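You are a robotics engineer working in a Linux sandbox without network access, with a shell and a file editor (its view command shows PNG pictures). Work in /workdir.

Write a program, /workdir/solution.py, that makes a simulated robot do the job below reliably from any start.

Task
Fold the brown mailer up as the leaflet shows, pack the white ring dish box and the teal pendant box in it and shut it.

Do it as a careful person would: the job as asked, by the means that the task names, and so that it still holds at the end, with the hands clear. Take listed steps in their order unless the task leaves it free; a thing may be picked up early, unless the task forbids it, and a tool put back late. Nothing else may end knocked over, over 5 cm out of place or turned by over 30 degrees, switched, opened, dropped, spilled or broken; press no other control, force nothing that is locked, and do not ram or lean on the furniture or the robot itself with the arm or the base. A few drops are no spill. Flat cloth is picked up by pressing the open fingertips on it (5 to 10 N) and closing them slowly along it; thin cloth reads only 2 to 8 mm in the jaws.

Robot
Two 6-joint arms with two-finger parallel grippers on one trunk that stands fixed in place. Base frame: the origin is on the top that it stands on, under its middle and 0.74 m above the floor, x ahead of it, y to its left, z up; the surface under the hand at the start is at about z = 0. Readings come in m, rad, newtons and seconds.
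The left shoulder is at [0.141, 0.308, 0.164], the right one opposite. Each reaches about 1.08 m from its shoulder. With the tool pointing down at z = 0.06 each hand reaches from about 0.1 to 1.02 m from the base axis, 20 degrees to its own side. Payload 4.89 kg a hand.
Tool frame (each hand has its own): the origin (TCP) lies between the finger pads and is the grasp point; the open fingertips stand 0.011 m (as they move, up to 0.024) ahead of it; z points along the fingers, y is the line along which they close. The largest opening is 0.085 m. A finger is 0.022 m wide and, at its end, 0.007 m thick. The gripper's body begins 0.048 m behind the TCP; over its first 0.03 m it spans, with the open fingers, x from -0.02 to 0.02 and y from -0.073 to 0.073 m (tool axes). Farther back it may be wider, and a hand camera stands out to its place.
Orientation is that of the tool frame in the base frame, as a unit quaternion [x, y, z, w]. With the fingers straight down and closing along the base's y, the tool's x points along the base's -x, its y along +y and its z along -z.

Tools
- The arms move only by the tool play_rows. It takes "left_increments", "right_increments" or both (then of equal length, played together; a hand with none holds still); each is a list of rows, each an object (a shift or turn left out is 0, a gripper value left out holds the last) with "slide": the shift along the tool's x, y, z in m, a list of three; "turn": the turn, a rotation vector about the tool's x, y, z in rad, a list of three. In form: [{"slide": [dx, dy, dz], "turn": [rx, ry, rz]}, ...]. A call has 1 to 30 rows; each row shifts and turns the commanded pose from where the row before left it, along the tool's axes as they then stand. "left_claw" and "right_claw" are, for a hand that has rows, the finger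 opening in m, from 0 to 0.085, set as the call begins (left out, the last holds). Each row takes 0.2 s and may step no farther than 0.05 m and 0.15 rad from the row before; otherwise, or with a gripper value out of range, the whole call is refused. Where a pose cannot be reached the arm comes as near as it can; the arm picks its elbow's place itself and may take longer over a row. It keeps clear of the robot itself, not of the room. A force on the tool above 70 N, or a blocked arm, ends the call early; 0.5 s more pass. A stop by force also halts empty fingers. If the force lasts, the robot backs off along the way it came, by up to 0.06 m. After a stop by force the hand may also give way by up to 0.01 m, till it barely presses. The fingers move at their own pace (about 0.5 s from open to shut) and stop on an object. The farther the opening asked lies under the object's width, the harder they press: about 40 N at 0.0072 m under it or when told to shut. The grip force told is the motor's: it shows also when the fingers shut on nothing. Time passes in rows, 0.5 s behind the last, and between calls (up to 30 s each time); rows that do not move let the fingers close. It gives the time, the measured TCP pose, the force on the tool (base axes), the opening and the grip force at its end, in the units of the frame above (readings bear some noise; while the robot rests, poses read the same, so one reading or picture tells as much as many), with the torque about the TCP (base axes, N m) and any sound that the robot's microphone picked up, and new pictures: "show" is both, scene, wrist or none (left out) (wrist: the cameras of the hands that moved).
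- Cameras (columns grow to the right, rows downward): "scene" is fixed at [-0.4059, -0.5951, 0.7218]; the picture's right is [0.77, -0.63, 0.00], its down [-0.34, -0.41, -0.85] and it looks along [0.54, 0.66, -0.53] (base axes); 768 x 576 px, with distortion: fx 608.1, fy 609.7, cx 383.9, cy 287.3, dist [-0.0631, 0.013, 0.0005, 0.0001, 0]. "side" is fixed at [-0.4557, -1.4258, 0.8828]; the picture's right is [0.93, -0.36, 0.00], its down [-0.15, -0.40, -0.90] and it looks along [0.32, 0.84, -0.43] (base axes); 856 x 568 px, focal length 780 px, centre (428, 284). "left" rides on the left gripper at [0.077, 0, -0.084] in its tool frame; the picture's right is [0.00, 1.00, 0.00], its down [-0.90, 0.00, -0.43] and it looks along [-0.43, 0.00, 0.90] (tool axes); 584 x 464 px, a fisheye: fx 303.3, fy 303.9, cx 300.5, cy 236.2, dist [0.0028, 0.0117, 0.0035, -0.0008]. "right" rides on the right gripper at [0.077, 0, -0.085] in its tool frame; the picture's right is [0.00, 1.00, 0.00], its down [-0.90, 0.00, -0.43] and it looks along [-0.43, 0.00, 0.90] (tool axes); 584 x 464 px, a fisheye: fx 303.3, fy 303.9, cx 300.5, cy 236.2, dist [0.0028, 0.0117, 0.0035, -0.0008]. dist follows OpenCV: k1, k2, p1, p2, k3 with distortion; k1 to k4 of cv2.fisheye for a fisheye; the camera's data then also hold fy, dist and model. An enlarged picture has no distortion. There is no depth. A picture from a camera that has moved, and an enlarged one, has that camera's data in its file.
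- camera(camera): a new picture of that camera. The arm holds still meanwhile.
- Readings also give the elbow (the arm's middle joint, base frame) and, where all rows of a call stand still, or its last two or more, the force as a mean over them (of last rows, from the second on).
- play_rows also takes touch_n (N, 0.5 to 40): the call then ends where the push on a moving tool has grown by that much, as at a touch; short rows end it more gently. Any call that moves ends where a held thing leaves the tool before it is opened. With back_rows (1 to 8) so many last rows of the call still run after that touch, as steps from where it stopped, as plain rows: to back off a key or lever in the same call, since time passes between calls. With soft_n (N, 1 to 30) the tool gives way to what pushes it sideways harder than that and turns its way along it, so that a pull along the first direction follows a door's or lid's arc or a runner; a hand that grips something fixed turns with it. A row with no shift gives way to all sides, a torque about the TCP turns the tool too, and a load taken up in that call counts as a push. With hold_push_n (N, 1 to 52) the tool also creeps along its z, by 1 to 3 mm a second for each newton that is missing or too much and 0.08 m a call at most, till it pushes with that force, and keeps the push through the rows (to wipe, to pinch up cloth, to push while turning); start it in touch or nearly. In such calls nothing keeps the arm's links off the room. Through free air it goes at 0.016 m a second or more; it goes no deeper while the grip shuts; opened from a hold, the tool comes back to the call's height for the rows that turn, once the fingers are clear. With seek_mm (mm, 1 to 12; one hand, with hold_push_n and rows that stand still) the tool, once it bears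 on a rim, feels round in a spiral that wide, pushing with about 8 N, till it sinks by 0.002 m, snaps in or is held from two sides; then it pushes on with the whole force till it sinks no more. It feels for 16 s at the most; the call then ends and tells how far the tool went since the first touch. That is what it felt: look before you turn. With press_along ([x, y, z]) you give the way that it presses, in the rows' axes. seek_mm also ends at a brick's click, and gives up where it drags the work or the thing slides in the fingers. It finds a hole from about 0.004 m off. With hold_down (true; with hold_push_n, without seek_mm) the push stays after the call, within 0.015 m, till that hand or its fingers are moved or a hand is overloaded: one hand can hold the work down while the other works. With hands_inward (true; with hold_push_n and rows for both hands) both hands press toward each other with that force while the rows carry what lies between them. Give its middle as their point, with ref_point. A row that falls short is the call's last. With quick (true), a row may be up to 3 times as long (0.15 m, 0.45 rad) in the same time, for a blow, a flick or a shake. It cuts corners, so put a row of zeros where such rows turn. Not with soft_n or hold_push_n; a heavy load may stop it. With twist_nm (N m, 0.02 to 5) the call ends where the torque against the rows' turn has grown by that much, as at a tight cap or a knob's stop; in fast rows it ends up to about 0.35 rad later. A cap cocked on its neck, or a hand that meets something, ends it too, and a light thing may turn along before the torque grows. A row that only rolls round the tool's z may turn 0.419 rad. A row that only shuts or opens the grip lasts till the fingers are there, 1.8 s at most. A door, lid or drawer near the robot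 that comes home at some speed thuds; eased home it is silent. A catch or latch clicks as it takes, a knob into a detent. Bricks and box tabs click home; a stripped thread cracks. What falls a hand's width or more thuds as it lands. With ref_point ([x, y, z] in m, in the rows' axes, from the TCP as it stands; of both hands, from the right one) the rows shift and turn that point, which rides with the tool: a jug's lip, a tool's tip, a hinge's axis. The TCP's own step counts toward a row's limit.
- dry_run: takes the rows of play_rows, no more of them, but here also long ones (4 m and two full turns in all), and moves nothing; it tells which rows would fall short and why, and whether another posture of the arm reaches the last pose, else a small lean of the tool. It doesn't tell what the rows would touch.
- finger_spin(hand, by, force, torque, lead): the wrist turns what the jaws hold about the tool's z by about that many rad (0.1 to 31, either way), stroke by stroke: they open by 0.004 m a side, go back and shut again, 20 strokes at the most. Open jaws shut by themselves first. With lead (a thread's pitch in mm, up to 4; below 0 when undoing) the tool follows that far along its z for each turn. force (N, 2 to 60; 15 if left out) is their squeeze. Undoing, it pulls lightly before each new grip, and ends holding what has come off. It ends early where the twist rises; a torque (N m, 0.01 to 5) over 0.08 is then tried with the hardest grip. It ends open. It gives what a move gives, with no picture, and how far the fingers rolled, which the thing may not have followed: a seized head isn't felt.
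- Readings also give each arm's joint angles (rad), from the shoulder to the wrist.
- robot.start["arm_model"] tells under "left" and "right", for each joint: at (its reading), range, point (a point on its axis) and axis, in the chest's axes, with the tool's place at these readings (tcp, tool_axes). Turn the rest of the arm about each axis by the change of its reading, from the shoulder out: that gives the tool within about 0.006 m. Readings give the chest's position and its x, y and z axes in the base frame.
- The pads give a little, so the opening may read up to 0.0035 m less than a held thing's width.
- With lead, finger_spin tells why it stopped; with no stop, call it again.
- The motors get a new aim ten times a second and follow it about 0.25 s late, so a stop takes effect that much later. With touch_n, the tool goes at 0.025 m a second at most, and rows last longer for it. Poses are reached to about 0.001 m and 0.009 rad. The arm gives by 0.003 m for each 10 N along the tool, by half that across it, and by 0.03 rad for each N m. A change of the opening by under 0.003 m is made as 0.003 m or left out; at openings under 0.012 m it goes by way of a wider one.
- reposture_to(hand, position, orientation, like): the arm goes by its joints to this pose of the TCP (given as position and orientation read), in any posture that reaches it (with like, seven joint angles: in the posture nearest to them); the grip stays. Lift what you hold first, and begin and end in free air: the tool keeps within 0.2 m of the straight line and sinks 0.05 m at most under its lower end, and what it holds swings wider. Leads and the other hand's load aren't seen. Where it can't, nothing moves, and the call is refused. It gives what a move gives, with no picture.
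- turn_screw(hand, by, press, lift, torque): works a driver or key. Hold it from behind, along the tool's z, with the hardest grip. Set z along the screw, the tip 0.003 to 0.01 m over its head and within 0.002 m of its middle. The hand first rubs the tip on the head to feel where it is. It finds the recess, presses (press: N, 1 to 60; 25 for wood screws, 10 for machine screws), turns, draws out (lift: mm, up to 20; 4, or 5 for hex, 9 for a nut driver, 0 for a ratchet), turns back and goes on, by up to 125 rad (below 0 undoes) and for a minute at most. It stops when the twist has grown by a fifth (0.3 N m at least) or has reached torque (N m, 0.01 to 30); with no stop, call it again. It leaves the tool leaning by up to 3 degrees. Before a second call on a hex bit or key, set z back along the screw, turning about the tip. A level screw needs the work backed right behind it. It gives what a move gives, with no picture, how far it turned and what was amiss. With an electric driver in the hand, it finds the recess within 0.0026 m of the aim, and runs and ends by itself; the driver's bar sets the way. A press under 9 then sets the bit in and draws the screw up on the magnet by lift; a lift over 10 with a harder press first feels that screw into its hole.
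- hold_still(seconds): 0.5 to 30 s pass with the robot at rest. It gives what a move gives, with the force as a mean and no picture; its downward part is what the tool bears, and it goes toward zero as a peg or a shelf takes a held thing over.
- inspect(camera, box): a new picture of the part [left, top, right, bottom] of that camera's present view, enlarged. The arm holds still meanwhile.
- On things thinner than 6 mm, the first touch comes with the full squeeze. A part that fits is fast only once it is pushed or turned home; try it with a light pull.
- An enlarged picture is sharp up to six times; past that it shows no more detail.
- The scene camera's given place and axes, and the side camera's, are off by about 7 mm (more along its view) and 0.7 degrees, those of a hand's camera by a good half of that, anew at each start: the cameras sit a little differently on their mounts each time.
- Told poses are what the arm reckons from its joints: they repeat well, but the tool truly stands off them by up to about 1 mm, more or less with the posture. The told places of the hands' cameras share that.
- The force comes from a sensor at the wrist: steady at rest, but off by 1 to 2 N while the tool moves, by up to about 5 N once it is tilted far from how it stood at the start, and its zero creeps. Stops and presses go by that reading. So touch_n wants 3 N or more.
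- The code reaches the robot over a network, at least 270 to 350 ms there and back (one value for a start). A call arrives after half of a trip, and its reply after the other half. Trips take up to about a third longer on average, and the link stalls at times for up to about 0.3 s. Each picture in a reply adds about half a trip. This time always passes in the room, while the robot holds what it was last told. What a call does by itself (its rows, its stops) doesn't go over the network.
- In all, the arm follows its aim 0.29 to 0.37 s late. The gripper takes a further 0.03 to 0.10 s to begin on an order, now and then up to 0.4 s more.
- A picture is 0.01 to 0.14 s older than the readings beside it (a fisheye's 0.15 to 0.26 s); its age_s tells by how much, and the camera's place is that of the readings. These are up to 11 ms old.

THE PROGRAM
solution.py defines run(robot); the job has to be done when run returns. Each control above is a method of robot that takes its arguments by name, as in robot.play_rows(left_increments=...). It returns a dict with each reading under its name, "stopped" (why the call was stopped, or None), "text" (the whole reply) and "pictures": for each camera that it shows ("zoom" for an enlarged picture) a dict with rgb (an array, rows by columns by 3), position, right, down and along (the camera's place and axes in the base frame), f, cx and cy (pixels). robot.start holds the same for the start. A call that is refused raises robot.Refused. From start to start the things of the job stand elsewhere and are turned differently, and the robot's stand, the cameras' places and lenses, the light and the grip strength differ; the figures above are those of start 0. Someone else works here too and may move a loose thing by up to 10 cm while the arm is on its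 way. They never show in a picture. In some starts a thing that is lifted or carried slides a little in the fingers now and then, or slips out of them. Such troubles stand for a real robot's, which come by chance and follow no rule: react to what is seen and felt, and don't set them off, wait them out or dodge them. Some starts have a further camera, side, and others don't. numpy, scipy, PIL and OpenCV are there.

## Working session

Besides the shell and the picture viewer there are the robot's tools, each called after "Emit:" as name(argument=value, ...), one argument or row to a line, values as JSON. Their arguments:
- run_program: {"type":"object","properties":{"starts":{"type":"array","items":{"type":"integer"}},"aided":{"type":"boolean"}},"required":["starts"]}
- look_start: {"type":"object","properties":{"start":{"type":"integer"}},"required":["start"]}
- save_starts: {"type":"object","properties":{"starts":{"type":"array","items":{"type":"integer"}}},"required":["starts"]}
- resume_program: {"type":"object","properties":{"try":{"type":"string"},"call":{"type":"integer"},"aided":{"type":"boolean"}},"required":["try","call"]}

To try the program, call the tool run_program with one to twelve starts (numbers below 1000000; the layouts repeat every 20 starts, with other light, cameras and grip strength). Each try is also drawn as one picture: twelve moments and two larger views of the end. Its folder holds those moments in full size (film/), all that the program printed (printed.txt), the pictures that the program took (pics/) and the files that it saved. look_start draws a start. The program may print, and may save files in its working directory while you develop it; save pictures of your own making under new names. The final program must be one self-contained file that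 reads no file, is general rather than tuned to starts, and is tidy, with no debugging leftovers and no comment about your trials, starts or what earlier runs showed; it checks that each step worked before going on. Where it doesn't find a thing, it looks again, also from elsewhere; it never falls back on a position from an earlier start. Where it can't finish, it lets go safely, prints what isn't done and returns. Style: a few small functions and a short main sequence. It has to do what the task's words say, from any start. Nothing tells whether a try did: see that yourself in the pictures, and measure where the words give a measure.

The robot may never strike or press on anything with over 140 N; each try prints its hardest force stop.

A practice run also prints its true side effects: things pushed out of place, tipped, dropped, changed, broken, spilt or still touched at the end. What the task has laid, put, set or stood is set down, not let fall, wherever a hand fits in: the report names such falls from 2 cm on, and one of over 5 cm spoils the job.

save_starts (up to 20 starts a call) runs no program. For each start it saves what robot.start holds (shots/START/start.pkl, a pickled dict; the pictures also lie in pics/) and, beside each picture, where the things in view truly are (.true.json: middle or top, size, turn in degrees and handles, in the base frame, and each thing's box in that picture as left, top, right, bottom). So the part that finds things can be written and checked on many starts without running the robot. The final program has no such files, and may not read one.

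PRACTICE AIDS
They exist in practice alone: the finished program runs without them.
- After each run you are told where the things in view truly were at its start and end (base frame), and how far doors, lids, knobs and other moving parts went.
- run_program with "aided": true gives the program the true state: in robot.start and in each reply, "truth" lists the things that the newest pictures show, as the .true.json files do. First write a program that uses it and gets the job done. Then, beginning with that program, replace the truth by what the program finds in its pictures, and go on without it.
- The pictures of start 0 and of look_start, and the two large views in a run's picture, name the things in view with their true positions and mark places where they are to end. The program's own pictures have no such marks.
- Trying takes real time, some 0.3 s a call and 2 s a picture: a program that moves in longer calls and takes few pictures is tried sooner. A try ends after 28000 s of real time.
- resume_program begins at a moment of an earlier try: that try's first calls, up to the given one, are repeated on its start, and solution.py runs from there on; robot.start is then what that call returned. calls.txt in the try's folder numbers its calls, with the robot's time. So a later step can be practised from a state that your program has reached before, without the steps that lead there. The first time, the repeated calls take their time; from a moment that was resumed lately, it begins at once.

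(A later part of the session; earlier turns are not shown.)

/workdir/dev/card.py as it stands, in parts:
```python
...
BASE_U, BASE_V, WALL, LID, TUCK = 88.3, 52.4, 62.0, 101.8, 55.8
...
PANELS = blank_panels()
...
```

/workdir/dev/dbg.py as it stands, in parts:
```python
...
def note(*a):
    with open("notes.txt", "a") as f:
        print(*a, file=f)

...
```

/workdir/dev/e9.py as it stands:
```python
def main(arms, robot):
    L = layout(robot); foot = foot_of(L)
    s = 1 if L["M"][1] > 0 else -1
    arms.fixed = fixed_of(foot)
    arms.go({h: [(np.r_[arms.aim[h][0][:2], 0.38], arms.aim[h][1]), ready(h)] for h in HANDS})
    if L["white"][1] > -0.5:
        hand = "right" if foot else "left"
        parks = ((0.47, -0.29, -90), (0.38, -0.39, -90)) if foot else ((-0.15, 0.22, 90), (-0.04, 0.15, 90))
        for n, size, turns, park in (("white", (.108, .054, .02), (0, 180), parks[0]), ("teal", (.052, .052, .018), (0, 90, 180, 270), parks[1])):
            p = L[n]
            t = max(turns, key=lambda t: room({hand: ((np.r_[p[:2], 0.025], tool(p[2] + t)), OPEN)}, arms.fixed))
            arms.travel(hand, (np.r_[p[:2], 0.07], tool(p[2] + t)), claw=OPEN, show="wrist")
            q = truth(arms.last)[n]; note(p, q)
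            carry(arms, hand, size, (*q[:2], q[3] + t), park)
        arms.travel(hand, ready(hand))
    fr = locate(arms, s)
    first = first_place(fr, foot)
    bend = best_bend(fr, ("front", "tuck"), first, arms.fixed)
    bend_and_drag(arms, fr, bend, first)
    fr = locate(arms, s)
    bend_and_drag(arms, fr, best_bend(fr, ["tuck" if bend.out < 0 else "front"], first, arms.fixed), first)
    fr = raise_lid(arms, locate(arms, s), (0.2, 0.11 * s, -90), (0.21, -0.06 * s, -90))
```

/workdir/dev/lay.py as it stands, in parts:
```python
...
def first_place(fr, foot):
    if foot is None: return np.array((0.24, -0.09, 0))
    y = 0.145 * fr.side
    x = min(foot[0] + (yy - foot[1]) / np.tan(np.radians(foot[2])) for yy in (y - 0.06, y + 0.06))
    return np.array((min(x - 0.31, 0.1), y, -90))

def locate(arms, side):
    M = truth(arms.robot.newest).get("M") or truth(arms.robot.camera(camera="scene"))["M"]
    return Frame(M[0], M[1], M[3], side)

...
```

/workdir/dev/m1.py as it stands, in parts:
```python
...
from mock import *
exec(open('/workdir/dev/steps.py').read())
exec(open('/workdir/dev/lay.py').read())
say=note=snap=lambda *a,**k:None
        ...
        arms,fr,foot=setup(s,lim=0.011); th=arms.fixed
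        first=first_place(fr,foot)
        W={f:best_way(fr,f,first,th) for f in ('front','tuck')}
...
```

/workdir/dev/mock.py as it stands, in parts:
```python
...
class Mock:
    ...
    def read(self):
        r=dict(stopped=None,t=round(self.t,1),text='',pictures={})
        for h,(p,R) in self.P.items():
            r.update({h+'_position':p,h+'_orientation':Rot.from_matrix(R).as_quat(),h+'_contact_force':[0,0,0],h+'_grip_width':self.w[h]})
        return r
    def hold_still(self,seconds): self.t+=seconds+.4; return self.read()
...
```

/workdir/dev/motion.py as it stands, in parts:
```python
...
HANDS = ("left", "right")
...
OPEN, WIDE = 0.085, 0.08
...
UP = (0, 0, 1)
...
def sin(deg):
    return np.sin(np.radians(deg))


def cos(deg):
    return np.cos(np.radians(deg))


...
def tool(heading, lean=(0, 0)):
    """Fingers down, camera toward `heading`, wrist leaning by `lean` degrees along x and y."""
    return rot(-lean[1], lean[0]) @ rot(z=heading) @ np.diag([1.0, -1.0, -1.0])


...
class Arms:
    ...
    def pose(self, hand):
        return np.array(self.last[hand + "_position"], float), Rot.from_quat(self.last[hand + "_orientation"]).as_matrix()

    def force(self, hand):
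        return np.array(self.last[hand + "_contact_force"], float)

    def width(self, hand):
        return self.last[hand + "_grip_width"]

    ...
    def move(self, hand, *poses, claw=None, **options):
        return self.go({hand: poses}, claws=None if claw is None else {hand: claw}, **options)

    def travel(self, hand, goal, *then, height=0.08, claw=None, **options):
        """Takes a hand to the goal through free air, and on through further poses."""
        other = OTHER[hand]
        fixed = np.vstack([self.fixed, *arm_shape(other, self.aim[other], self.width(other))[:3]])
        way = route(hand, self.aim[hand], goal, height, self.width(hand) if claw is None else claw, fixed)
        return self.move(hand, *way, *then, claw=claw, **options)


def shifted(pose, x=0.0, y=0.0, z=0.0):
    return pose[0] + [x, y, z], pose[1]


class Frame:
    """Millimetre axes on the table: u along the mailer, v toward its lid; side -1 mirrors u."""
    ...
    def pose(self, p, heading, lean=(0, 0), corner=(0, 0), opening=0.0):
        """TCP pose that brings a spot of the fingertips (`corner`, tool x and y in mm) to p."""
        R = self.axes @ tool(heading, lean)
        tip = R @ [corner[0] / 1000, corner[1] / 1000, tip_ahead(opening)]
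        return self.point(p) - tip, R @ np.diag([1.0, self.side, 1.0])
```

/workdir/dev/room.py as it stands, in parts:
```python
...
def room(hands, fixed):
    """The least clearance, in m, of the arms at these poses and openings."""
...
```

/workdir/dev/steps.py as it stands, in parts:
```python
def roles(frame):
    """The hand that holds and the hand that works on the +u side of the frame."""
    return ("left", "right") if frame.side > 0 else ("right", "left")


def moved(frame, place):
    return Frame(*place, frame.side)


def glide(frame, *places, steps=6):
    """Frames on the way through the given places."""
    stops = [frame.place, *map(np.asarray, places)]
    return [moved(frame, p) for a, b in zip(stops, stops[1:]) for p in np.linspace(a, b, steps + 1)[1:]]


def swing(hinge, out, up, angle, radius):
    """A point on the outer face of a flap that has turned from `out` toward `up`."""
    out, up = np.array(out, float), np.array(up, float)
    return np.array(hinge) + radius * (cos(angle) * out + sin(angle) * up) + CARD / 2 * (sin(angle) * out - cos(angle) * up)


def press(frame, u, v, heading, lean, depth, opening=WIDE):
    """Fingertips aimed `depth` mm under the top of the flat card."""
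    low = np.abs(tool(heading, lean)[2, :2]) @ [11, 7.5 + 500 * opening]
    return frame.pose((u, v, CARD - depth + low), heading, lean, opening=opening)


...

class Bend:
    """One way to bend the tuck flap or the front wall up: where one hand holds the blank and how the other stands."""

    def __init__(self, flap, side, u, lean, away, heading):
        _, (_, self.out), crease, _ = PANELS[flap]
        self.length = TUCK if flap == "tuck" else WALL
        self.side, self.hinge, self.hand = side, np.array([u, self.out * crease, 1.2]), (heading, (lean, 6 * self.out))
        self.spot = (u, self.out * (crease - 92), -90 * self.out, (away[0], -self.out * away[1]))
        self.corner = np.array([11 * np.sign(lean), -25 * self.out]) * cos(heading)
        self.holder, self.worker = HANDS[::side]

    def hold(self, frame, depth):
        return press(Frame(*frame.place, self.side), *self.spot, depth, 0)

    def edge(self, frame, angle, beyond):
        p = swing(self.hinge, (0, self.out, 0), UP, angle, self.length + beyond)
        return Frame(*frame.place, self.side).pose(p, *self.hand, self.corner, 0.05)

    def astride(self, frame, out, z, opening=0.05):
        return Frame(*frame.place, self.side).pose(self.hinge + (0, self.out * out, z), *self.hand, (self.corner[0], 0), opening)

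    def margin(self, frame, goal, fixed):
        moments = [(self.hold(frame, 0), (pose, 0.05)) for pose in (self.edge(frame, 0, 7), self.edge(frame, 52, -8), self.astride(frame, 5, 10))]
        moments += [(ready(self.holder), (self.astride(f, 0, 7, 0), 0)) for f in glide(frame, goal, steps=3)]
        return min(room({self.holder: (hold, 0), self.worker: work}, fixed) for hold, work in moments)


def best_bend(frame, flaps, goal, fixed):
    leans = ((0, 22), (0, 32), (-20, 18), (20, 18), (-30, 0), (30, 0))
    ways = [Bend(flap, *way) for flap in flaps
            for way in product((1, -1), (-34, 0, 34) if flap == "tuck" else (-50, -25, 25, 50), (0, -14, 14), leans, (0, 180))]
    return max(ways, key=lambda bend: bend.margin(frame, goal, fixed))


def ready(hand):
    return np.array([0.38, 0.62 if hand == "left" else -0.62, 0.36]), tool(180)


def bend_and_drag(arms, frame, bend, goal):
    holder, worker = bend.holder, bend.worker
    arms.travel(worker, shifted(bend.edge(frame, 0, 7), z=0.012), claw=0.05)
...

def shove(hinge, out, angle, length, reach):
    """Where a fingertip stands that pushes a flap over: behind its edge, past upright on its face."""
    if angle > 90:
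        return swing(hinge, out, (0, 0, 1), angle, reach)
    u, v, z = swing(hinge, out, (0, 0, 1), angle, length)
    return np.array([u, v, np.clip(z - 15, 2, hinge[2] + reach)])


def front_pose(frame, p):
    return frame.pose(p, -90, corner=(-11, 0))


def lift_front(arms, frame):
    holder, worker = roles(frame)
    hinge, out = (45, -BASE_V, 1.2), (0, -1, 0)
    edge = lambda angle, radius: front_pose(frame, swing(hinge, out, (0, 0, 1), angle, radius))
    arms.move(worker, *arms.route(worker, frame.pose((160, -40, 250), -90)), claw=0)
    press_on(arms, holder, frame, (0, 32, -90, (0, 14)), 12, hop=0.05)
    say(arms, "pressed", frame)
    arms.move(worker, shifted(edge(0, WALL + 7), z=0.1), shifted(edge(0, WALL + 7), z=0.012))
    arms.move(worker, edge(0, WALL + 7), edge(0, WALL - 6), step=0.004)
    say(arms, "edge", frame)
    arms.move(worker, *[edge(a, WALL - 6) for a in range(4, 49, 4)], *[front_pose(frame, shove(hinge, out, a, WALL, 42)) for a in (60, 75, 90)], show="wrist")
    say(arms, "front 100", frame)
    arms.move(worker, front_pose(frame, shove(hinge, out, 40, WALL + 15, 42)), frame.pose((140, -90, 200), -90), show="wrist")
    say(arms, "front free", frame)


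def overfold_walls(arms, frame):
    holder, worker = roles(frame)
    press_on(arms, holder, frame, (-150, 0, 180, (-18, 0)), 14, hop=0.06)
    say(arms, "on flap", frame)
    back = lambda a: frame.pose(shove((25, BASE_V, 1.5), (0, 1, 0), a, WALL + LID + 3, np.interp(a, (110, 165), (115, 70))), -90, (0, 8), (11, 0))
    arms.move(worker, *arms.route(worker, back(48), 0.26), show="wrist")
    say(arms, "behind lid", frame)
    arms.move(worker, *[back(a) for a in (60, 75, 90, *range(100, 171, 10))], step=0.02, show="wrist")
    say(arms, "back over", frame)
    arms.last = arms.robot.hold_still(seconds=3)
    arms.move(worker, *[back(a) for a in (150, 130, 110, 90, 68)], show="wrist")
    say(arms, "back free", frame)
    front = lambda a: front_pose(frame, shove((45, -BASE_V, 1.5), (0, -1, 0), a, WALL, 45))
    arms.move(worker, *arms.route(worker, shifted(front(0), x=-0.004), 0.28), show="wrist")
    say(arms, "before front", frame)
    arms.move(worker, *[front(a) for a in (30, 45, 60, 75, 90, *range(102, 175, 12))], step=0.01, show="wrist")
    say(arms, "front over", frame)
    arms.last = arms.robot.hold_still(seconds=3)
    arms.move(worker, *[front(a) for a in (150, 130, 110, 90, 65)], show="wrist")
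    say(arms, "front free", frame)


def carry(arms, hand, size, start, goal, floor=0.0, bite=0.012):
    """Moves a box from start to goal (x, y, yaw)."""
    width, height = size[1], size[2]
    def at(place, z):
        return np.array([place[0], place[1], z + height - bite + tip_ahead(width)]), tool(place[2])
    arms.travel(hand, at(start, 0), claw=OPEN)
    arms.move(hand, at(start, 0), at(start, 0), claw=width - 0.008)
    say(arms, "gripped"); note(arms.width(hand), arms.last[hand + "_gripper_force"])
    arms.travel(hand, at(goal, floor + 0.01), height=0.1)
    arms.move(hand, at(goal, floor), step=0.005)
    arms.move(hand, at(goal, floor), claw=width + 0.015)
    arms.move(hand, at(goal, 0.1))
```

Emit:
run_program(
  starts=[19,0,8],
  aided=true,
)

```text
start 19: the program ran to its end; ended at 174 s after 53 calls; force stops 0; side effects: none; picture: runs/023_start19/film.png
truly, at the start (base frame, m): brown mailer middle [0.109, 0.189, 0.002], turned -107.0 degrees; white ring dish box middle [0.34, -0.127, 0.01], turned -95.0 degrees; brown mailer inside top [0.113, 0.188, 0.003], turned -107.0 degrees; teal pendant box middle [0.284, -0.259, 0.009], turned 1.0 degrees; mailer leaflet middle [0.52, 0.223, 0.133], turned -77.0 degrees; brown mailer tuck flap middle [0.342, 0.118, 0.002], turned to -0.0 degrees (shut 90.0, open 0.0); brown mailer left lid wing middle [0.296, 0.236, 0.002], turned to 0.0 degrees (shut 90.0, open 0.0); brown mailer right lid wing middle [0.239, 0.046, 0.002], turned to 0.0 degrees (shut 90.0, open 0.0)
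truly, at the end (base frame, m): brown mailer middle [0.202, -0.058, 0.002], turned -90.0 degrees; white ring dish box middle [0.469, -0.29, 0.01], turned -90.0 degrees; brown mailer inside top [0.206, -0.058, 0.003], turned -90.0 degrees; teal pendant box middle [0.38, -0.389, 0.009], turned 180.0 degrees; brown mailer left inner wall middle [0.204, 0.13, 0.002], turned to -0.0 degrees (shut 90.0, open 0.0); brown mailer left wall top middle [0.204, 0.096, 0.002], turned to -0.0 degrees (shut 90.0, open 0.0); brown mailer left outer wall middle [0.204, 0.062, 0.002], turned to 0.0 degrees (shut 90.0, open 0.0); brown mailer left front ear middle [0.122, 0.051, 0.005], turned to 0.1 degrees (shut 90.0, open 0.0); brown mailer left back ear middle [0.28, 0.05, 0.018], turned to 0.5 degrees (shut 90.0, open 0.0); brown mailer tuck flap middle [0.386, -0.059, 0.138], turned to 8.8 degrees (shut 90.0, open 0.0); brown mailer left lid wing middle [0.34, 0.041, 0.076], turned to 0.2 degrees (shut 90.0, open 0.0); brown mailer front wall middle [0.12, -0.057, 0.005], turned to 6.6 degrees (shut 90.0, open 0.0); brown mailer lid middle [0.339, -0.059, 0.076], turned to 16.0 degrees (shut 90.0, open 0.0); brown mailer back wall middle [0.281, -0.058, 0.019], turned to 34.2 degrees (shut 90.0, open 0.0); brown mailer right lid wing middle [0.338, -0.158, 0.076], turned to 1.2 degrees (shut 90.0, open 0.0); brown mailer right back ear middle [0.278, -0.166, 0.019], turned to 1.2 degrees (shut 90.0, open 0.0)
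truly, parts that move: brown mailer tuck flap turns from 90 (shut) to 0 (open) degrees: -0 at the start, -18.9 to 88.7 on the way, 8.8 at the end; brown mailer left lid wing turns from 90 (shut) to 0 (open) degrees: 0 at the start, 0 to 0.2 on the way, 0.2 at the end; brown mailer right lid wing turns from 90 (shut) to 0 (open) degrees: 0 at the start, 0 to 3 on the way, 1.2 at the end; brown mailer right back ear turns from 90 (shut) to 0 (open) degrees: 0 at the start, 0 to 1.9 on the way, 1.2 at the end; brown mailer lid turns from 90 (shut) to 0 (open) degrees: -0 at the start, -0.1 to 38.9 on the way, 16 at the end; brown mailer right inner wall turns from 90 (shut) to 0 (open) degrees: 0 at the start, 0 to 0.1 on the way, 0.1 at the end; brown mailer right wall top turns from 90 (shut) to 0 (open) degrees: 0 at the start, 0 to 0.1 on the way, 0.1 at the end; brown mailer back wall turns from 90 (shut) to 0 (open) degrees: -0 at the start, -0.4 to 78.2 on the way, 34.2 at the end

start 0: the program ran to its end; ended at 66 s after 22 calls; force stops 1, the hardest at 70 N; side effects: parcel is still touched; parcel front is still touched; picture: runs/023_start0/film.png
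truly, at the start (base frame, m): brown mailer middle [0.001, 0.211, 0.002], turned -82.0 degrees; white ring dish box middle [0.228, -0.122, 0.01], turned 6.0 degrees; brown mailer inside top [0.005, 0.211, 0.003], turned -82.0 degrees; teal pendant box middle [0.301, -0.309, 0.009], turned -127.0 degrees; mailer leaflet middle [0.381, 0.18, 0.133], turned -90.0 degrees; brown mailer right lid wing middle [0.179, 0.135, 0.002], turned to 0.0 degrees (shut 90.0, open 0.0)
truly, at the end (base frame, m): brown mailer middle [0.008, 0.213, 0.002], turned -81.0 degrees; white ring dish box middle [0.47, -0.29, 0.01], turned 90.0 degrees; brown mailer inside top [0.012, 0.214, 0.003], turned -81.0 degrees; teal pendant box middle [0.381, -0.39, 0.009], turned -90.0 degrees; brown mailer front wall middle [-0.072, 0.201, 0.014], turned to 21.6 degrees (shut 90.0, open 0.0); brown mailer back wall middle [0.091, 0.226, 0.002], turned to 0.4 degrees (shut 90.0, open 0.0); brown mailer right front ear middle [-0.055, 0.094, 0.013], turned to 0.0 degrees (shut 90.0, open 0.0); brown mailer right back ear middle [0.106, 0.119, 0.002], turned to 0.5 degrees (shut 90.0, open 0.0); brown mailer right outer wall middle [0.026, 0.095, 0.002], turned to 0.6 degrees (shut 90.0, open 0.0); brown mailer lid middle [0.172, 0.238, 0.002], turned to -0.0 degrees (shut 90.0, open 0.0); brown mailer left front ear middle [-0.087, 0.308, 0.013], turned to 0.0 degrees (shut 90.0, open 0.0); brown mailer left back ear middle [0.073, 0.332, 0.002], turned to 0.1 degrees (shut 90.0, open 0.0); brown mailer right wall top middle [0.031, 0.061, 0.003], turned to -0.0 degrees (shut 90.0, open 0.0); brown mailer right lid wing middle [0.187, 0.139, 0.002], turned to 0.0 degrees (shut 90.0, open 0.0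); brown mailer left outer wall middle [-0.01, 0.331, 0.002], turned to 0.3 degrees (shut 90.0, open 0.0); brown mailer right inner wall middle [0.036, 0.028, 0.003], turned to -0.0 degrees (shut 90.0, open 0.0)
truly, parts that move: brown mailer right lid wing turns from 90 (shut) to 0 (open) degrees: 0 at the start, 0 to 0 on the way, 0 at the end; brown mailer right inner wall turns from 90 (shut) to 0 (open) degrees: 0 at the start, 0 to 0 on the way, -0 at the end; brown mailer right back ear turns from 90 (shut) to 0 (open) degrees: 0 at the start, 0 to 0.5 on the way, 0.5 at the end; brown mailer right wall top turns from 90 (shut) to 0 (open) degrees: 0 at the start, 0 to 0 on the way, -0 at the end; brown mailer right outer wall turns from 90 (shut) to 0 (open) degrees: -0 at the start, -0 to 1 on the way, 0.6 at the end; brown mailer lid turns from 90 (shut) to 0 (open) degrees: -0 at the start, -0.1 to -0 on the way, -0 at the end; brown mailer right front ear turns from 90 (shut) to 0 (open) degrees: -0 at the start, -0 to -0 on the way, 0 at the end; brown mailer tuck flap turns from 90 (shut) to 0 (open) degrees: -0 at the start, -0 to -0 on the way, -0 at the end
FAILED stopped in row 11 (right hand): the force on the tool passed its limit at 70 N (the readings are from after the stop); the commanded pose is now the measured one

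start 8: the program ran to its end; ended at 165 s after 49 calls; force stops 0; side effects: none; picture: runs/023_start8/film.png
truly, at the start (base frame, m): brown mailer middle [0.242, -0.167, 0.002], turned 91.0 degrees; white ring dish box middle [0.1, 0.116, 0.01], turned 164.0 degrees; brown mailer inside top [0.238, -0.167, 0.003], turned 91.0 degrees; teal pendant box middle [0.237, 0.143, 0.009], turned -63.0 degrees; brown mailer left front ear middle [0.325, -0.274, 0.002], turned to -0.0 degrees (shut 90.0, open 0.0); brown mailer left inner wall middle [0.244, -0.354, 0.002], turned to 0.0 degrees (shut 90.0, open 0.0)
truly, at the end (base frame, m): brown mailer middle [0.189, 0.061, 0.002], turned -90.0 degrees; white ring dish box middle [-0.151, 0.22, 0.01], turned -90.0 degrees; brown mailer inside top [0.193, 0.061, 0.003], turned -90.0 degrees; teal pendant box middle [-0.041, 0.15, 0.009], turned 0.0 degrees; brown mailer right inner wall middle [0.19, -0.127, 0.002], turned to -0.0 degrees (shut 90.0, open 0.0); brown mailer right wall top middle [0.19, -0.093, 0.002], turned to -0.0 degrees (shut 90.0, open 0.0); brown mailer right outer wall middle [0.189, -0.059, 0.002], turned to 0.0 degrees (shut 90.0, open 0.0); brown mailer right front ear middle [0.114, -0.047, 0.021], turned to -0.0 degrees (shut 90.0, open 0.0); brown mailer right back ear middle [0.271, -0.047, 0.008], turned to 1.1 degrees (shut 90.0, open 0.0); brown mailer tuck flap middle [0.373, 0.062, 0.122], turned to 6.2 degrees (shut 90.0, open 0.0); brown mailer right lid wing middle [0.331, -0.038, 0.056], turned to 1.2 degrees (shut 90.0, open 0.0); brown mailer front wall middle [0.113, 0.061, 0.021], turned to 40.1 degrees (shut 90.0, open 0.0); brown mailer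 back wall middle [0.272, 0.061, 0.008], turned to 11.2 degrees (shut 90.0, open 0.0); brown mailer lid middle [0.331, 0.061, 0.056], turned to 44.4 degrees (shut 90.0, open 0.0); brown mailer left lid wing middle [0.33, 0.161, 0.056], turned to 1.3 degrees (shut 90.0, open 0.0); brown mailer left front ear middle [0.113, 0.169, 0.021], turned to -0.3 degrees (shut 90.0, open 0.0)
truly, parts that move: brown mailer left front ear turns from 90 (shut) to 0 (open) degrees: -0 at the start, -0.3 to -0 on the way, -0.3 at the end; brown mailer left inner wall turns from 90 (shut) to 0 (open) degrees: 0 at the start, 0 to 0 on the way, -0 at the end; brown mailer right inner wall turns from 90 (shut) to 0 (open) degrees: 0 at the start, 0 to 0 on the way, -0 at the end; brown mailer right back ear turns from 90 (shut) to 0 (open) degrees: 0 at the start, 0 to 1.4 on the way, 1.1 at the end; brown mailer right lid wing turns from 90 (shut) to 0 (open) degrees: 0 at the start, 0 to 1.2 on the way, 1.2 at the end; brown mailer right wall top turns from 90 (shut) to 0 (open) degrees: 0 at the start, 0 to 0 on the way, -0 at the end; brown mailer right outer wall turns from 90 (shut) to 0 (open) degrees: -0 at the start, -0.2 to 0.6 on the way, 0 at the end; brown mailer right front ear turns from 90 (shut) to 0 (open) degrees: -0 at the start, -0 to -0 on the way, -0 at the end
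```

```bash
cd /workdir; for s in 19 0 8; do echo == $s; cut -c1-150 runs/023_start$s/notes.txt; done
```

```text
== 19
(0.34, -0.127, -95.0) (0.34, -0.127, 0.01, -95.0, 0)
#4 gripped t=12.7 L[0 0 0]e0.4 R[1 0 1]e1.3 M=(0.109, 0.189, 0.002, -107.0, 0)
0.054 20.5
(0.284, -0.259, 1.0) (0.284, -0.259, 0.009, 1.0, 0)
#11 gripped t=30.1 L[0 0 0]e0.4 R[0 0 0]e1.8 M=(0.109, 0.189, 0.002, -107.0, 0)
0.052 18.7
#21 pressed t=64.4 L[0 0 1]e0.6 R[ 8 -1 27]e12.8 M=(0.109, 0.189, 0.002, -107.0, 0)
#22 edge t=67.0 L[-1 12  0]e4.7 R[ 6 -3 27]e12.7 L=0.6 M=(0.109, 0.19, 0.002, -107.0, 0)
#23 arc t=70.6 L[-2  8  3]e4.2 R[ 5 -6 26]e12.8 M=(0.108, 0.191, 0.002, -107.0, 0) T=46.7 rbe=1.2 rlw=0.6
#24 astride t=74.5 L[ 0 26 13]e12.8 R[  3 -12  25]e13.3 M=(0.106, 0.192, 0.002, -107.0, 0) T=29.4 rbe=1.2 rlw=0.6
#25 pinched t=76.8 L[ 0  7 28]e12.4 R[  0 -14  26]e13.9 M=(0.096, 0.199, 0.002, -108.0, 0) T=52.5 rbe=1.9 rlw=3.0
0.0184
#29 dragged t=91.0 L[0 0 0]e0.6 R[0 0 0]e1.1 M=(0.078, 0.149, 0.002, -92.0, 0) T=37.6 rbe=1.3 rlw=1.3
  want [  0.1     0.145 -90.   ]
#33 pressed t=111.7 L[1 0 1]e0.9 R[ 8 -3 31]e13.2 M=(0.078, 0.149, 0.002, -92.0, 0) rbe=1.3 rlw=1.3
#34 edge t=114.2 L[  0 -14   1]e3.2 R[ 4  4 30]e13.8 M=(0.081, 0.15, 0.002, -92.0, 0) low=0.7 rbe=1.3 rlw=1.3
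#35 arc t=117.9 L[0 0 0]e0.9 R[ 4  7 29]e14.3 F=6.4 M=(0.082, 0.151, 0.002, -92.0, 0) low=0.8 rbe=1.3 rlw=1.3 row=0.6
#36 astride t=121.1 L[ 0 -1  1]e0.9 R[ 3  6 28]e14.2 F=6.4 M=(0.082, 0.151, 0.002, -92.0, 0) low=0.8 rbe=1.3 rlw=1.3 row=0.6
#37 pinched t=122.7 L[0 0 1]e0.6 R[ 3  6 29]e14.2 F=6.4 M=(0.082, 0.151, 0.002, -92.0, 0) low=0.8 rbe=1.3 rlw=1.3 row=0.6
0.0
#41 dragged t=135.9 L[0 0 1]e0.5 R[0 0 0]e2.5 F=6.5 M=(0.081, 0.15, 0.002, -92.0, 0) low=0.7 rbe=1.3
  want [  0.1     0.145 -90.   ]
#43 astride t=147.6 L[1 0 1]e0.5 R[0 0 1]e2.6 M=(0.081, 0.15, 0.002, -92.0, 0) T=37.5 low=0.7 rbe=1.3 rlw=1.3
#44 pinched t=149.8 L[0 0 1]e0.4 R[ 1 -2 21]e11.6 M=(0.078, 0.153, 0.002, -92.0, 0) T=83.7 rbe=1.2 rlw=1.3
0.0068
#46 on base t=156.8 L[0 0 2]e0.7 R[ 0 -7 18]e8.4 F=6.5 M=(0.14, 0.152, 0.002, -92.0, 0) T=88.7 rbe=1.2 rlw=1.3
#47 half t=159.9 L[-4 -2 14]e3.8 R[-1 -2 -3]e1.7 B=37.4 F=6.6 L=7.9 M=(0.181, 0.113, 0.006, -90.0, 5) T=43.0 low=1.2 rbe=1.2 rlw=1.3 row=1.0
#49 raised t=164.2 L[ 0  2 13]e4.2 R[-1  1  5]e6.6 B=78.2 F=6.6 L=38.9 M=(0.182, 0.112, 0.002, -90.0, 0) T=-18.9 low=0.8 rbe=1.2 rlw=1.3 row=0.8
#51 off t=168.6 L[0 0 0]e0.4 R[0 0 2]e3.1 B=39.8 F=6.6 L=19.6 M=(0.197, 0.112, 0.002, -90.0, 0) T=34.1 low=0.6 rbe=1.2 rlw=1.2 row=0.6
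#52 station t=171.0 L[0 0 0]e0.1 R[-1  0  0]e1.9 B=38.7 F=6.6 L=20.9 M=(0.206, -0.057, 0.002, -90.0, 0) T=33.8 rbe=1.2 rlw=1.2
#53 released t=173.2 L[0 0 0]e0.2 R[ 0  0 -1]e1.8 B=34.2 F=6.6 L=16.0 M=(0.202, -0.058, 0.002, -90.0, 0) T=8.8 rbe=1.2 rlw=1.2
== 0
(0.228, -0.122, 6.0) (0.228, -0.122, 0.01, 6.0, 0)
#4 gripped t=13.4 L[0 0 0]e0.6 R[0 1 0]e0.8 M=(0.001, 0.211, 0.002, -82.0, 0)
0.0539 38.9
(0.301, -0.309, -127.0) (0.301, -0.309, 0.009, -127.0, 0)
#11 gripped t=27.7 L[0 0 0]e0.6 R[0 0 0]e0.6 M=(0.001, 0.211, 0.002, -82.0, 0)
0.0521 39.1
#19 pressed t=56.6 L[0 1 0]e1.4 R[ 9 -5 35]e13.1 M=(0.001, 0.211, 0.002, -82.0, 0)
#20 edge t=59.3 L[ -1 -14   0]e2.8 R[ 6  1 33]e13.5 M=(0.003, 0.212, 0.002, -82.0, 0) row=0.7
#21 arc t=62.9 L[-2 -9  4]e2.8 R[ 5  3 32]e13.5 F=46.3 M=(0.004, 0.212, 0.002, -82.0, 0) row=1.0
  STOPPED 22 stopped in row 11 (right hand): the force on the tool passed its limit at 70 N (the readings are from after the stop); the commanded pose
#22 failed t=66.0 L[0 0 0]e0.0 R[1 0 2]e0.0 B=0.6 F=22.1 M=(0.008, 0.213, 0.002, -81.0, 1) row=0.6 stopped:stopped in row 11 (right hand): the force o
== 8
(0.1, 0.116, 164.0) (0.1, 0.116, 0.01, 164.0, 0)
#4 gripped t=14.2 L[1 0 1]e0.7 R[0 1 0]e1.3 M=(0.242, -0.167, 0.002, 91.0, 0)
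0.0541 43.0
(0.237, 0.143, -63.0) (0.237, 0.143, 0.009, -63.0, 0)
#11 gripped t=29.9 L[0 0 1]e1.0 R[0 0 0]e1.4 M=(0.242, -0.167, 0.002, 91.0, 0)
0.0518 42.5
#19 pressed t=59.5 L[ 0 -2  0]e1.9 R[ 5  3 36]e10.8 M=(0.242, -0.167, 0.002, 91.0, 0)
#20 edge t=62.0 L[  0 -18   1]e6.0 R[ 5  3 36]e10.8 M=(0.242, -0.167, 0.002, 91.0, 0)
#21 arc t=65.7 L[ -4 -14   7]e5.2 R[ 4  5 35]e10.8 F=47.8 M=(0.241, -0.166, 0.002, 91.0, 0) row=0.6
#22 astride t=68.8 L[-1 -7  1]e1.9 R[ 4  5 35]e10.8 F=54.9 M=(0.241, -0.166, 0.002, 91.0, 0) row=0.6
#23 pinched t=70.4 L[-2 -2  8]e2.0 R[ 4  4 35]e10.8 F=83.6 M=(0.241, -0.166, 0.002, 91.0, 0) row=0.6
0.0032
#26 dragged t=83.5 L[-1  1  0]e1.6 R[0 0 0]e0.8 F=47.8 M=(0.238, -0.076, 0.002, 2.0, 0)
  want [ 0.24 -0.09  0.  ]
#30 pressed t=102.8 L[0 0 1]e1.1 R[ 5 -5 33]e12.3 F=47.8 M=(0.238, -0.076, 0.002, 2.0, 0)
#31 edge t=105.4 L[-2 19  4]e5.9 R[ 5 -5 33]e12.3 F=47.8 M=(0.238, -0.076, 0.002, 2.0, 0)
#32 arc t=109.2 L[ 2 15 10]e5.0 R[ 5 -7 33]e12.2 F=47.8 M=(0.238, -0.077, 0.002, 2.0, 0) T=47.2
#33 astride t=113.0 L[ 3 39 18]e11.4 R[  2 -18  34]e13.1 F=47.7 M=(0.242, -0.081, 0.002, 3.0, 0) T=27.4 llw=0.6
#34 pinched t=115.2 L[ 2 35 25]e10.7 R[ -1 -15  34]e13.2 F=47.2 M=(0.247, -0.106, 0.002, 3.0, 0) T=23.8 lbe=0.8 llw=1.8 rbe=1.4 rlw=1.2
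0.0198
#37 dragged t=126.3 L[0 0 0]e1.4 R[0 0 0]e0.8 M=(0.251, -0.13, 0.002, 2.0, 0) T=21.2 lbe=0.8 llw=1.4 rbe=1.4 rlw=1.2
  want [ 0.24 -0.09  0.  ]
#39 astride t=136.1 L[0 0 1]e1.2 R[0 0 0]e0.7 M=(0.251, -0.13, 0.002, 2.0, 0) T=21.2 lbe=0.8 llw=1.4 rbe=1.4 rlw=1.2
#40 pinched t=138.1 L[-1  9 22]e7.1 R[0 0 0]e0.6 M=(0.252, -0.169, 0.002, 2.0, 0) T=26.1 lbe=0.8 llw=1.4 rbe=1.3 rlw=1.2
0.0221
#42 on base t=146.5 L[ 0  8 23]e7.0 R[1 0 3]e0.8 F=46.9 M=(0.252, -0.17, 0.002, 2.0, 0) T=26.0 lbe=0.8 llw=1.4 rbe=1.3 rlw=1.2
#43 half t=151.1 L[-1 -1 -2]e2.6 R[-1  0  7]e1.2 B=28.6 F=40.1 L=10.1 M=(0.158, -0.113, 0.002, -89.0, 1) T=51.9 lbe=0.8 llw=1.3 rbe=1.1
#45 raised t=155.3 L[-6  3  1]e1.8 R[ 1  1 15]e4.2 B=29.7 F=40.1 L=93.0 M=(0.158, -0.111, 0.002, -89.0, 0) T=-19.4 lbe=0.8 llw=1.3 rbe=1.1 rlw=1.2
#47 off t=159.7 L[0 0 1]e1.8 R[ 0  0 -1]e0.6 B=10.9 F=40.1 L=46.5 M=(0.176, -0.109, 0.004, -90.0, 2) T=35.8 llw=1.3 rbe=1.1 rlw=1.2
#48 station t=162.0 L[-1  0  1]e2.1 R[ 0  0 -1]e0.6 B=10.6 F=40.1 L=51.4 M=(0.19, 0.061, 0.006, -90.0, 4) T=34.1 lbe=0.8 llw=1.3 rbe=1.1 rlw=1.2
#49 released t=164.2 L[0 1 0]e1.6 R[ 0  0 -1]e0.6 B=11.2 F=40.1 L=44.4 M=(0.189, 0.061, 0.002, -90.0, 0) T=6.2 llw=1.3 rbe=1.1 rlw=1.2
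```

```bash
cd /workdir && python3 - <<'EOF'
s=open('dev/steps.py').read()
a=s.index('class Bend'); b=s.index('def shove(')
new='''class Bend:
    """One way to bend the tuck flap or the front wall up: where one hand holds the blank and how the other stands."""

    def __init__(self, flap, side, u, lean, away, heading):
        _, (_, out), crease, _ = PANELS[flap]
        self.flap, self.length, self.out = flap, TUCK if flap == "tuck" else WALL, np.array([0, out, 0])
        self.side, self.hinge, self.hand = side, np.array([u, out * crease, 1.2]), (heading, (lean, 6 * out))
        self.spot = (u, out * (crease - 92), -90 * out, (away[0], -out * away[1]))
        self.corner = np.array([11 * np.sign(lean), -25 * out]) * cos(heading)
        self.holder, self.worker = HANDS[::side]

    def hold(self, frame, depth):
        return press(Frame(*frame.place, self.side), *self.spot, depth, 0)

    def edge(self, frame, angle, beyond, under=0):
        p = swing(self.hinge, self.out, UP, angle, self.length + beyond) - under * (UP + 0.1 * self.out)
        return Frame(*frame.place, self.side).pose(p, *self.hand, self.corner, 0.05)

    def pinch(self, frame, opening=0.0):
        return Frame(*frame.place, self.side).pose(self.hinge + 27 * (UP + 0.1 * self.out), *self.hand, opening=opening)

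    def margin(self, frame, goal, fixed):
        moments = [(self.hold(frame, 0), (pose, 0.05)) for pose in (self.edge(frame, 0, 7), self.pinch(frame, 0.05))]
        moments += [(ready(self.holder), (self.pinch(f), 0)) for f in glide(frame, goal, steps=3)]
        return min(room({self.holder: (hold, 0), self.worker: work}, fixed) for hold, work in moments)


def bends(flap, sides=(1, -1), leans=(0, -14, 14), headings=(0, 180)):
    aways = ((0, 22), (0, 32), (-20, 18), (20, 18), (-30, 0), (30, 0))
    return [Bend(flap, *way) for way in product(sides, (-34, 0, 34) if flap == "tuck" else (-50, -25, 25, 50), leans, aways, headings)]


def ready(hand):
    return np.array([0.38, 0.62 if hand == "left" else -0.62, 0.36]), tool(180)


def lift_edge(arms, hand, frame, edge, out):
    """Presses a finger against the edge of a flap and takes it up by friction. Gives the frame as felt."""
    out = frame.axes @ out
    arms.move(hand, edge(frame, 0, 7), edge(frame, 0, -7), step=0.004)
    say(arms, "edge", frame)
    deeper = np.clip((20 - arms.force(hand) @ out) / 2, -3, 5)
    arms.move(hand, edge(frame, 0, -7 - deeper), step=0.004)
    say(arms, "edge", frame)
    felt = (arms.pose(hand)[0] - edge(frame, 0, 0)[0]) @ out
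    frame = moved(frame, frame.place + felt * out)
    arms.move(hand, *[edge(frame, a, -7 - deeper - 1000 * felt) for a in range(4, 53, 4)])
    say(arms, "arc", frame); note("   felt", felt)
    return frame


def bend_up(arms, frame, bend, creased):
    holder, worker = bend.holder, bend.worker
    arms.travel(worker, shifted(bend.edge(frame, 0, 7), z=0.06), shifted(bend.edge(frame, 0, 7), z=0.02), height=0.1, claw=0.05)
    arms.travel(holder, bend.hold(frame, -6), height=0.1, claw=0)
    arms.move(holder, bend.hold(frame, 15), step=0.005, show="wrist")
    say(arms, "pressed", frame)
    if not creased:
        frame = lift_edge(arms, worker, frame, bend.edge, bend.out)
        arms.move(worker, bend.edge(frame, 50, 6), bend.edge(frame, 28, 8), bend.edge(frame, 18, 4, 13), step=0.015)
    arms.move(worker, *[bend.edge(frame, a, -2, 13) for a in range(32 if creased else 20, 63, 6)], bend.pinch(frame, 0.05))
    say(arms, "astride", frame)
    arms.move(worker, *[bend.pinch(frame)] * 3, claw=0)
    say(arms, "pinched", frame); note(arms.width(worker))
    return frame


def drag(arms, frame, bend, goal):
    arms.travel(bend.holder, ready(bend.holder), height=0.1)
    arms.move(bend.worker, *[bend.pinch(f) for f in glide(frame, goal)], step=0.025, turn=0.1)
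    frame = moved(frame, goal)
    arms.move(bend.worker, bend.pinch(frame), bend.pinch(frame), *[bend.edge(frame, a, 0, 13) for a in (60, 48, 36)], bend.edge(frame, 36, 0, -35), claw=0.05, show="wrist")
    say(arms, "dragged", frame); note("  want", goal)
    arms.travel(bend.worker, ready(bend.worker), height=0.1)


def on_side_flap(frame, depth):
    return press(frame, -150, 0, 180, (-18, 0), depth, OPEN)


def raise_lid(arms, frame, bend, station):
    holder, worker = roles(frame)

    def pinch(f, angle, pull=0):
        lean, reach = 6 - angle / 8, WALL + LID + pull
        return f.pose((bend.hinge[0], BASE_V + reach * cos(angle) + 27 * sin(lean), 28 + reach * sin(angle)), 0, (bend.hand[1][0], lean))

    def on_base(depth):
        return press(frame, bend.hinge[0], -20, 180, (0, -5), depth, 0)

    arms.travel(holder, frame.pose((-40, -20, 110), 180), height=0.1)
    frame = moved(frame, frame.place + 0.06 * frame.axes[:, 1])
    arms.move(worker, pinch(frame, 0), step=0.025)
    arms.move(holder, on_base(-60), on_base(-5))
    arms.move(holder, on_base(7), step=0.005)
    say(arms, "on base", frame)
    arms.move(worker, *[pinch(frame, a, a / 30) for a in range(6, 61, 6)], pinch(frame, 50))
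    say(arms, "half", frame)
    arms.move(holder, on_base(-70))
    arms.travel(holder, ready(holder), height=0.1)
    arms.move(worker, *[pinch(f, 50) for f in glide(frame, (station[0], frame.place[1], frame.place[2]), station)], step=0.025, turn=0.1, show="wrist")
    frame = moved(frame, station)
    say(arms, "station", frame)
    arms.travel(holder, on_side_flap(frame, -6), height=0.12, claw=OPEN)
    arms.move(holder, on_side_flap(frame, 12), step=0.005, show="wrist")
    say(arms, "on flap", frame)
    arms.move(worker, *[pinch(frame, a, (a - 50) / 5) for a in range(57, 114, 7)])
    say(arms, "raised", frame)
    arms.move(worker, *[pinch(frame, a, (a - 50) / 5) for a in range(104, 57, -9)])
    arms.move(worker, pinch(frame, 58), pinch(frame, 58), shifted(pinch(frame, 58), z=0.06), claw=0.04, show="wrist")
    say(arms, "released", frame)
    return frame


'''
open('dev/steps.py','w').write(s[:a]+new+s[b:])
l=open('dev/lay.py').read()
l+='''
def to_station(arms, s, foot):
    fr = locate(arms, s)
    first = first_place(fr, foot)
    creased = set()
    while "front" not in creased:
        bend = max(bends("front") + ([] if creased else bends("tuck")), key=lambda b: b.margin(fr, first, arms.fixed) + 0.015 * (b.flap == "front"))
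        note(bend.flap, bend.worker, bend.spot, bend.hand, round(1000 * bend.margin(fr, first, arms.fixed)))
        drag(arms, bend_up(arms, fr, bend, False), bend, first)
        creased.add(bend.flap)
        fr = locate(arms, s)
    bend = max(bends("tuck", [s], headings=[0]), key=lambda b: b.margin(fr, fr.place, arms.fixed) - abs(b.hand[1][0]) / 2000)
    note(bend.flap, bend.worker, bend.spot, bend.hand, round(1000 * bend.margin(fr, first, arms.fixed)))
    return raise_lid(arms, bend_up(arms, fr, bend, "tuck" in creased), bend, (0.21, -0.06 * s, -90))
'''
open('dev/lay.py','w').write(l)
e=open('dev/e9.py').read()
open('dev/e9.py','w').write(e[:e.index("    fr = locate(arms, s)")]+"    to_station(arms, s, foot)\n")
m=open('dev/m1.py').read()
m=m[:m.index("        first=first_place")]+'''        it=iter([fr]+[moved(fr,first_place(fr,foot))]*3); locate=lambda *a:next(it); note=lambda *a:print('  ',*a) if len(a)>3 else 0
        print(s); to_station(arms,fr.side,foot)
        print('   t',round(arms.robot.t),round(time.time()-t0))
      except Failed as e: print('   FAILED',e)
'''
open('dev/m1.py','w').write(m)
EOF
export OMP_NUM_THREADS=1; time (timeout 500 python3 dev/m1.py 0 1 2 3 4 5 6 7 8 9 > tmp/o1.txt 2>&1 & timeout 500 python3 dev/m1.py 10 11 12 13 14 15 16 17 18 19 > tmp/o2.txt 2>&1; wait); cat tmp/o1.txt tmp/o2.txt | cut -c1-200 | sed 's/19999999999999/2/'
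```

```text
0
   front left (-25, 39.6, 90, (0, 32)) (0, (0, -6)) 43
   tuck right (34, 124.2, -90, (0, -22)) (0, (0, 6)) 14
  t=62 bend_up:91>travel:112 | arms 5 follower/cyl@14/27
  t=97 raise_lid:136>travel:112 | arms 10 back/cyl@11/27
   t 118 20
1
   tuck right (34, 124.2, -90, (20, -18)) (0, (-14, 6)) 31
   front left (50, 39.6, 90, (0, 32)) (0, (-14, -6)) 50
   tuck right (-34, 124.2, -90, (20, -18)) (0, (0, 6)) 20
  t=117 to_station:45>raise_lid:130 | l elbow -3 @4/4  l self 5 w2/upper@4/4
  t=118 to_station:45>raise_lid:131 | l elbow -12 @3/3  l self -3 w2/upper@3/3
  t=121 to_station:45>raise_lid:133 | l elbow -12 @1/11  l self -3 w2/upper@1/11
   t 148 28
2
   front left (-25, 39.6, 90, (0, 22)) (0, (0, -6)) 19
   tuck right (34, 124.2, -90, (0, -22)) (0, (0, 6)) 24
   t 113 15
3
   front left (-50, 39.6, 90, (0, 22)) (0, (0, -6)) 17
   tuck right (-34, 124.2, -90, (20, -18)) (0, (0, 6)) 17
  t=74 to_station:45>bend_up:97 | arms 11 back/coupler@8/9
  t=83 to_station:45>raise_lid:130 | l elbow -3 @4/4  l self 5 w2/upper@4/4
  t=84 to_station:45>raise_lid:131 | l elbow -12 @3/3  l self -3 w2/upper@3/3
  t=87 to_station:45>raise_lid:133 | l elbow -12 @1/11  l self -3 w2/upper@1/11
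   t 114 15
4
   front left (25, 39.6, 90, (0, 22)) (0, (-14, -6)) 29
   tuck right (34, 124.2, -90, (0, -22)) (0, (0, 6)) 28
   t 113 16
5
   front left (-25, 39.6, 90, (0, 22)) (0, (-14, -6)) 4
  t=38 to_station:40>drag:106 | l pole 4 cyl/pole@6/6
  t=41 to_station:40>drag:108 | l pole 3 cyl/pole@5/7
   tuck right (-34, 124.2, -90, (20, -18)) (0, (0, 6)) 25
  t=71 to_station:45>bend_up:97 | arms 11 back/coupler@8/9
  t=79 to_station:45>raise_lid:130 | l elbow -3 @4/4  l self 5 w2/upper@4/4
  t=81 to_station:45>raise_lid:131 | l elbow -11 @3/3  l self -3 w2/upper@3/3
  t=84 to_station:45>raise_lid:133 | l elbow -11 @1/11  l self -3 w2/upper@1/11
   t 110 16
6
   front left (25, 39.6, 90, (0, 32)) (0, (-14, -6)) 44
   tuck right (-34, 124.2, -90, (20, -18)) (0, (0, 6)) 21
  t=74 to_station:45>bend_up:97 | arms 11 back/coupler@8/9
  t=83 to_station:45>raise_lid:130 | l elbow -3 @4/4  l self 5 w2/upper@4/4
  t=84 to_station:45>raise_lid:131 | l elbow -12 @3/3  l self -3 w2/upper@3/3
  t=87 to_station:45>raise_lid:133 | l elbow -12 @1/11  l self -3 w2/upper@1/11
   t 114 16
7
   front left (-25, 39.6, 90, (0, 32)) (180, (0, -6)) 31
   tuck left (-34, 124.2, -90, (0, -32)) (0, (0, 6)) 51
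   t 118 11
8
   front right (50, 39.6, 90, (20, 18)) (180, (-14, -6)) 35
   tuck left (-34, 124.2, -90, (0, -32)) (0, (0, 6)) 51
   t 110 9
9
   front left (25, 39.6, 90, (0, 22)) (0, (-14, -6)) 30
   tuck right (34, 124.2, -90, (0, -32)) (0, (0, 6)) 36
   t 109 13
10
   front right (-25, 39.6, 90, (20, 18)) (180, (0, -6)) 33
   tuck left (-34, 124.2, -90, (0, -32)) (0, (0, 6)) 51
   t 113 14
11
   front left (25, 39.6, 90, (0, 32)) (0, (-14, -6)) 28
   tuck right (34, 124.2, -90, (0, -32)) (0, (0, 6)) 32
   t 112 19
12
   front left (-25, 39.6, 90, (-20, 18)) (0, (0, -6)) 33
   tuck right (34, 124.2, -90, (0, -22)) (0, (0, 6)) 19
   t 114 16
13
   front right (50, 39.6, 90, (20, 18)) (180, (0, -6)) 33
   tuck left (-34, 124.2, -90, (0, -32)) (0, (0, 6)) 51
   t 109 9
14
   front left (25, 39.6, 90, (0, 32)) (0, (-14, -6)) 43
   tuck right (34, 124.2, -90, (0, -22)) (0, (0, 6)) 30
   t 113 16
15
   front right (-25, 39.6, 90, (0, 32)) (0, (0, -6)) 35
   tuck left (-34, 124.2, -90, (20, -18)) (0, (0, 6)) 19
  t=83 to_station:45>raise_lid:130 | r elbow -2 @4/4  r self 6 w2/upper@4/4
  t=85 to_station:45>raise_lid:131 | r elbow -11 @3/3  r self -2 w2/upper@3/3
  t=88 to_station:45>raise_lid:133 | r elbow -11 @1/11  r self -2 w2/upper@1/11
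   t 117 16
16
   front left (-50, 39.6, 90, (0, 22)) (0, (0, -6)) 28
   tuck right (34, 124.2, -90, (0, -22)) (0, (0, 6)) 24
   t 109 12
17
   front right (50, 39.6, 90, (20, 18)) (180, (-14, -6)) 40
   tuck left (-34, 124.2, -90, (0, -32)) (0, (0, 6)) 51
   t 110 10
18
   front left (-25, 39.6, 90, (0, 32)) (0, (0, -6)) 48
   tuck right (34, 124.2, -90, (0, -32)) (0, (0, 6)) 33
   t 110 15
19
   tuck left (-34, 124.2, -90, (0, -32)) (0, (0, 6)) 41
   front left (25, 39.6, 90, (0, 32)) (0, (-14, -6)) 50
   tuck right (34, 124.2, -90, (0, -32)) (0, (0, 6)) 36
   t 145 21
real	2m39.830s
user	4m38.982s
sys	0m27.496s
```

```bash
cd /workdir && python3 - <<'EOF'
s=open('dev/steps.py').read()
s=s.replace("press(frame, bend.hinge[0], -20, 180","press(frame, 10, -20, 180")
a=s.index('def lift_front'); b=s.index('def carry(')
new='''def overfold_walls(arms, frame):
    holder, worker = roles(frame)
    back = lambda a: frame.pose(shove((25, BASE_V, 1.5), (0, 1, 0), a, WALL + LID + 3, np.interp(a, (110, 165), (115, 70))), -90, (0, 8), (11, 0))
    behind = frame.pose((25, 215, 130), -90, (0, 8), (11, 0))
    arms.travel(worker, shifted(behind, z=0.1), behind, back(48), height=0.24, claw=0, show="wrist")
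    say(arms, "behind lid", frame)
    arms.move(worker, *[back(a) for a in (60, 75, 90, *range(100, 171, 10))], step=0.02, show="wrist")
    say(arms, "back over", frame)
    arms.last = arms.robot.hold_still(seconds=3)
    arms.move(worker, *[back(a) for a in (150, 130, 110, 90, 68)], show="wrist")
    say(arms, "back free", frame)
    front = lambda a: front_pose(frame, shove((45, -BASE_V, 1.5), (0, -1, 0), a, WALL, 45))
    arms.travel(worker, shifted(front(25), z=0.1), front(25), height=0.28, show="wrist")
    say(arms, "before front", frame)
    arms.move(worker, *[front(a) for a in (45, 60, 75, 90, *range(102, 175, 12))], step=0.01, show="wrist")
    say(arms, "front over", frame)
    arms.last = arms.robot.hold_still(seconds=3)
    arms.move(worker, *[front(a) for a in (150, 130, 110, 90, 65)], show="wrist")
    say(arms, "front free", frame)


'''
open('dev/steps.py','w').write(s[:a]+new+s[b:])
EOF
./mk motion card room cam dbg steps lay e9
```

```text
(no output)
```

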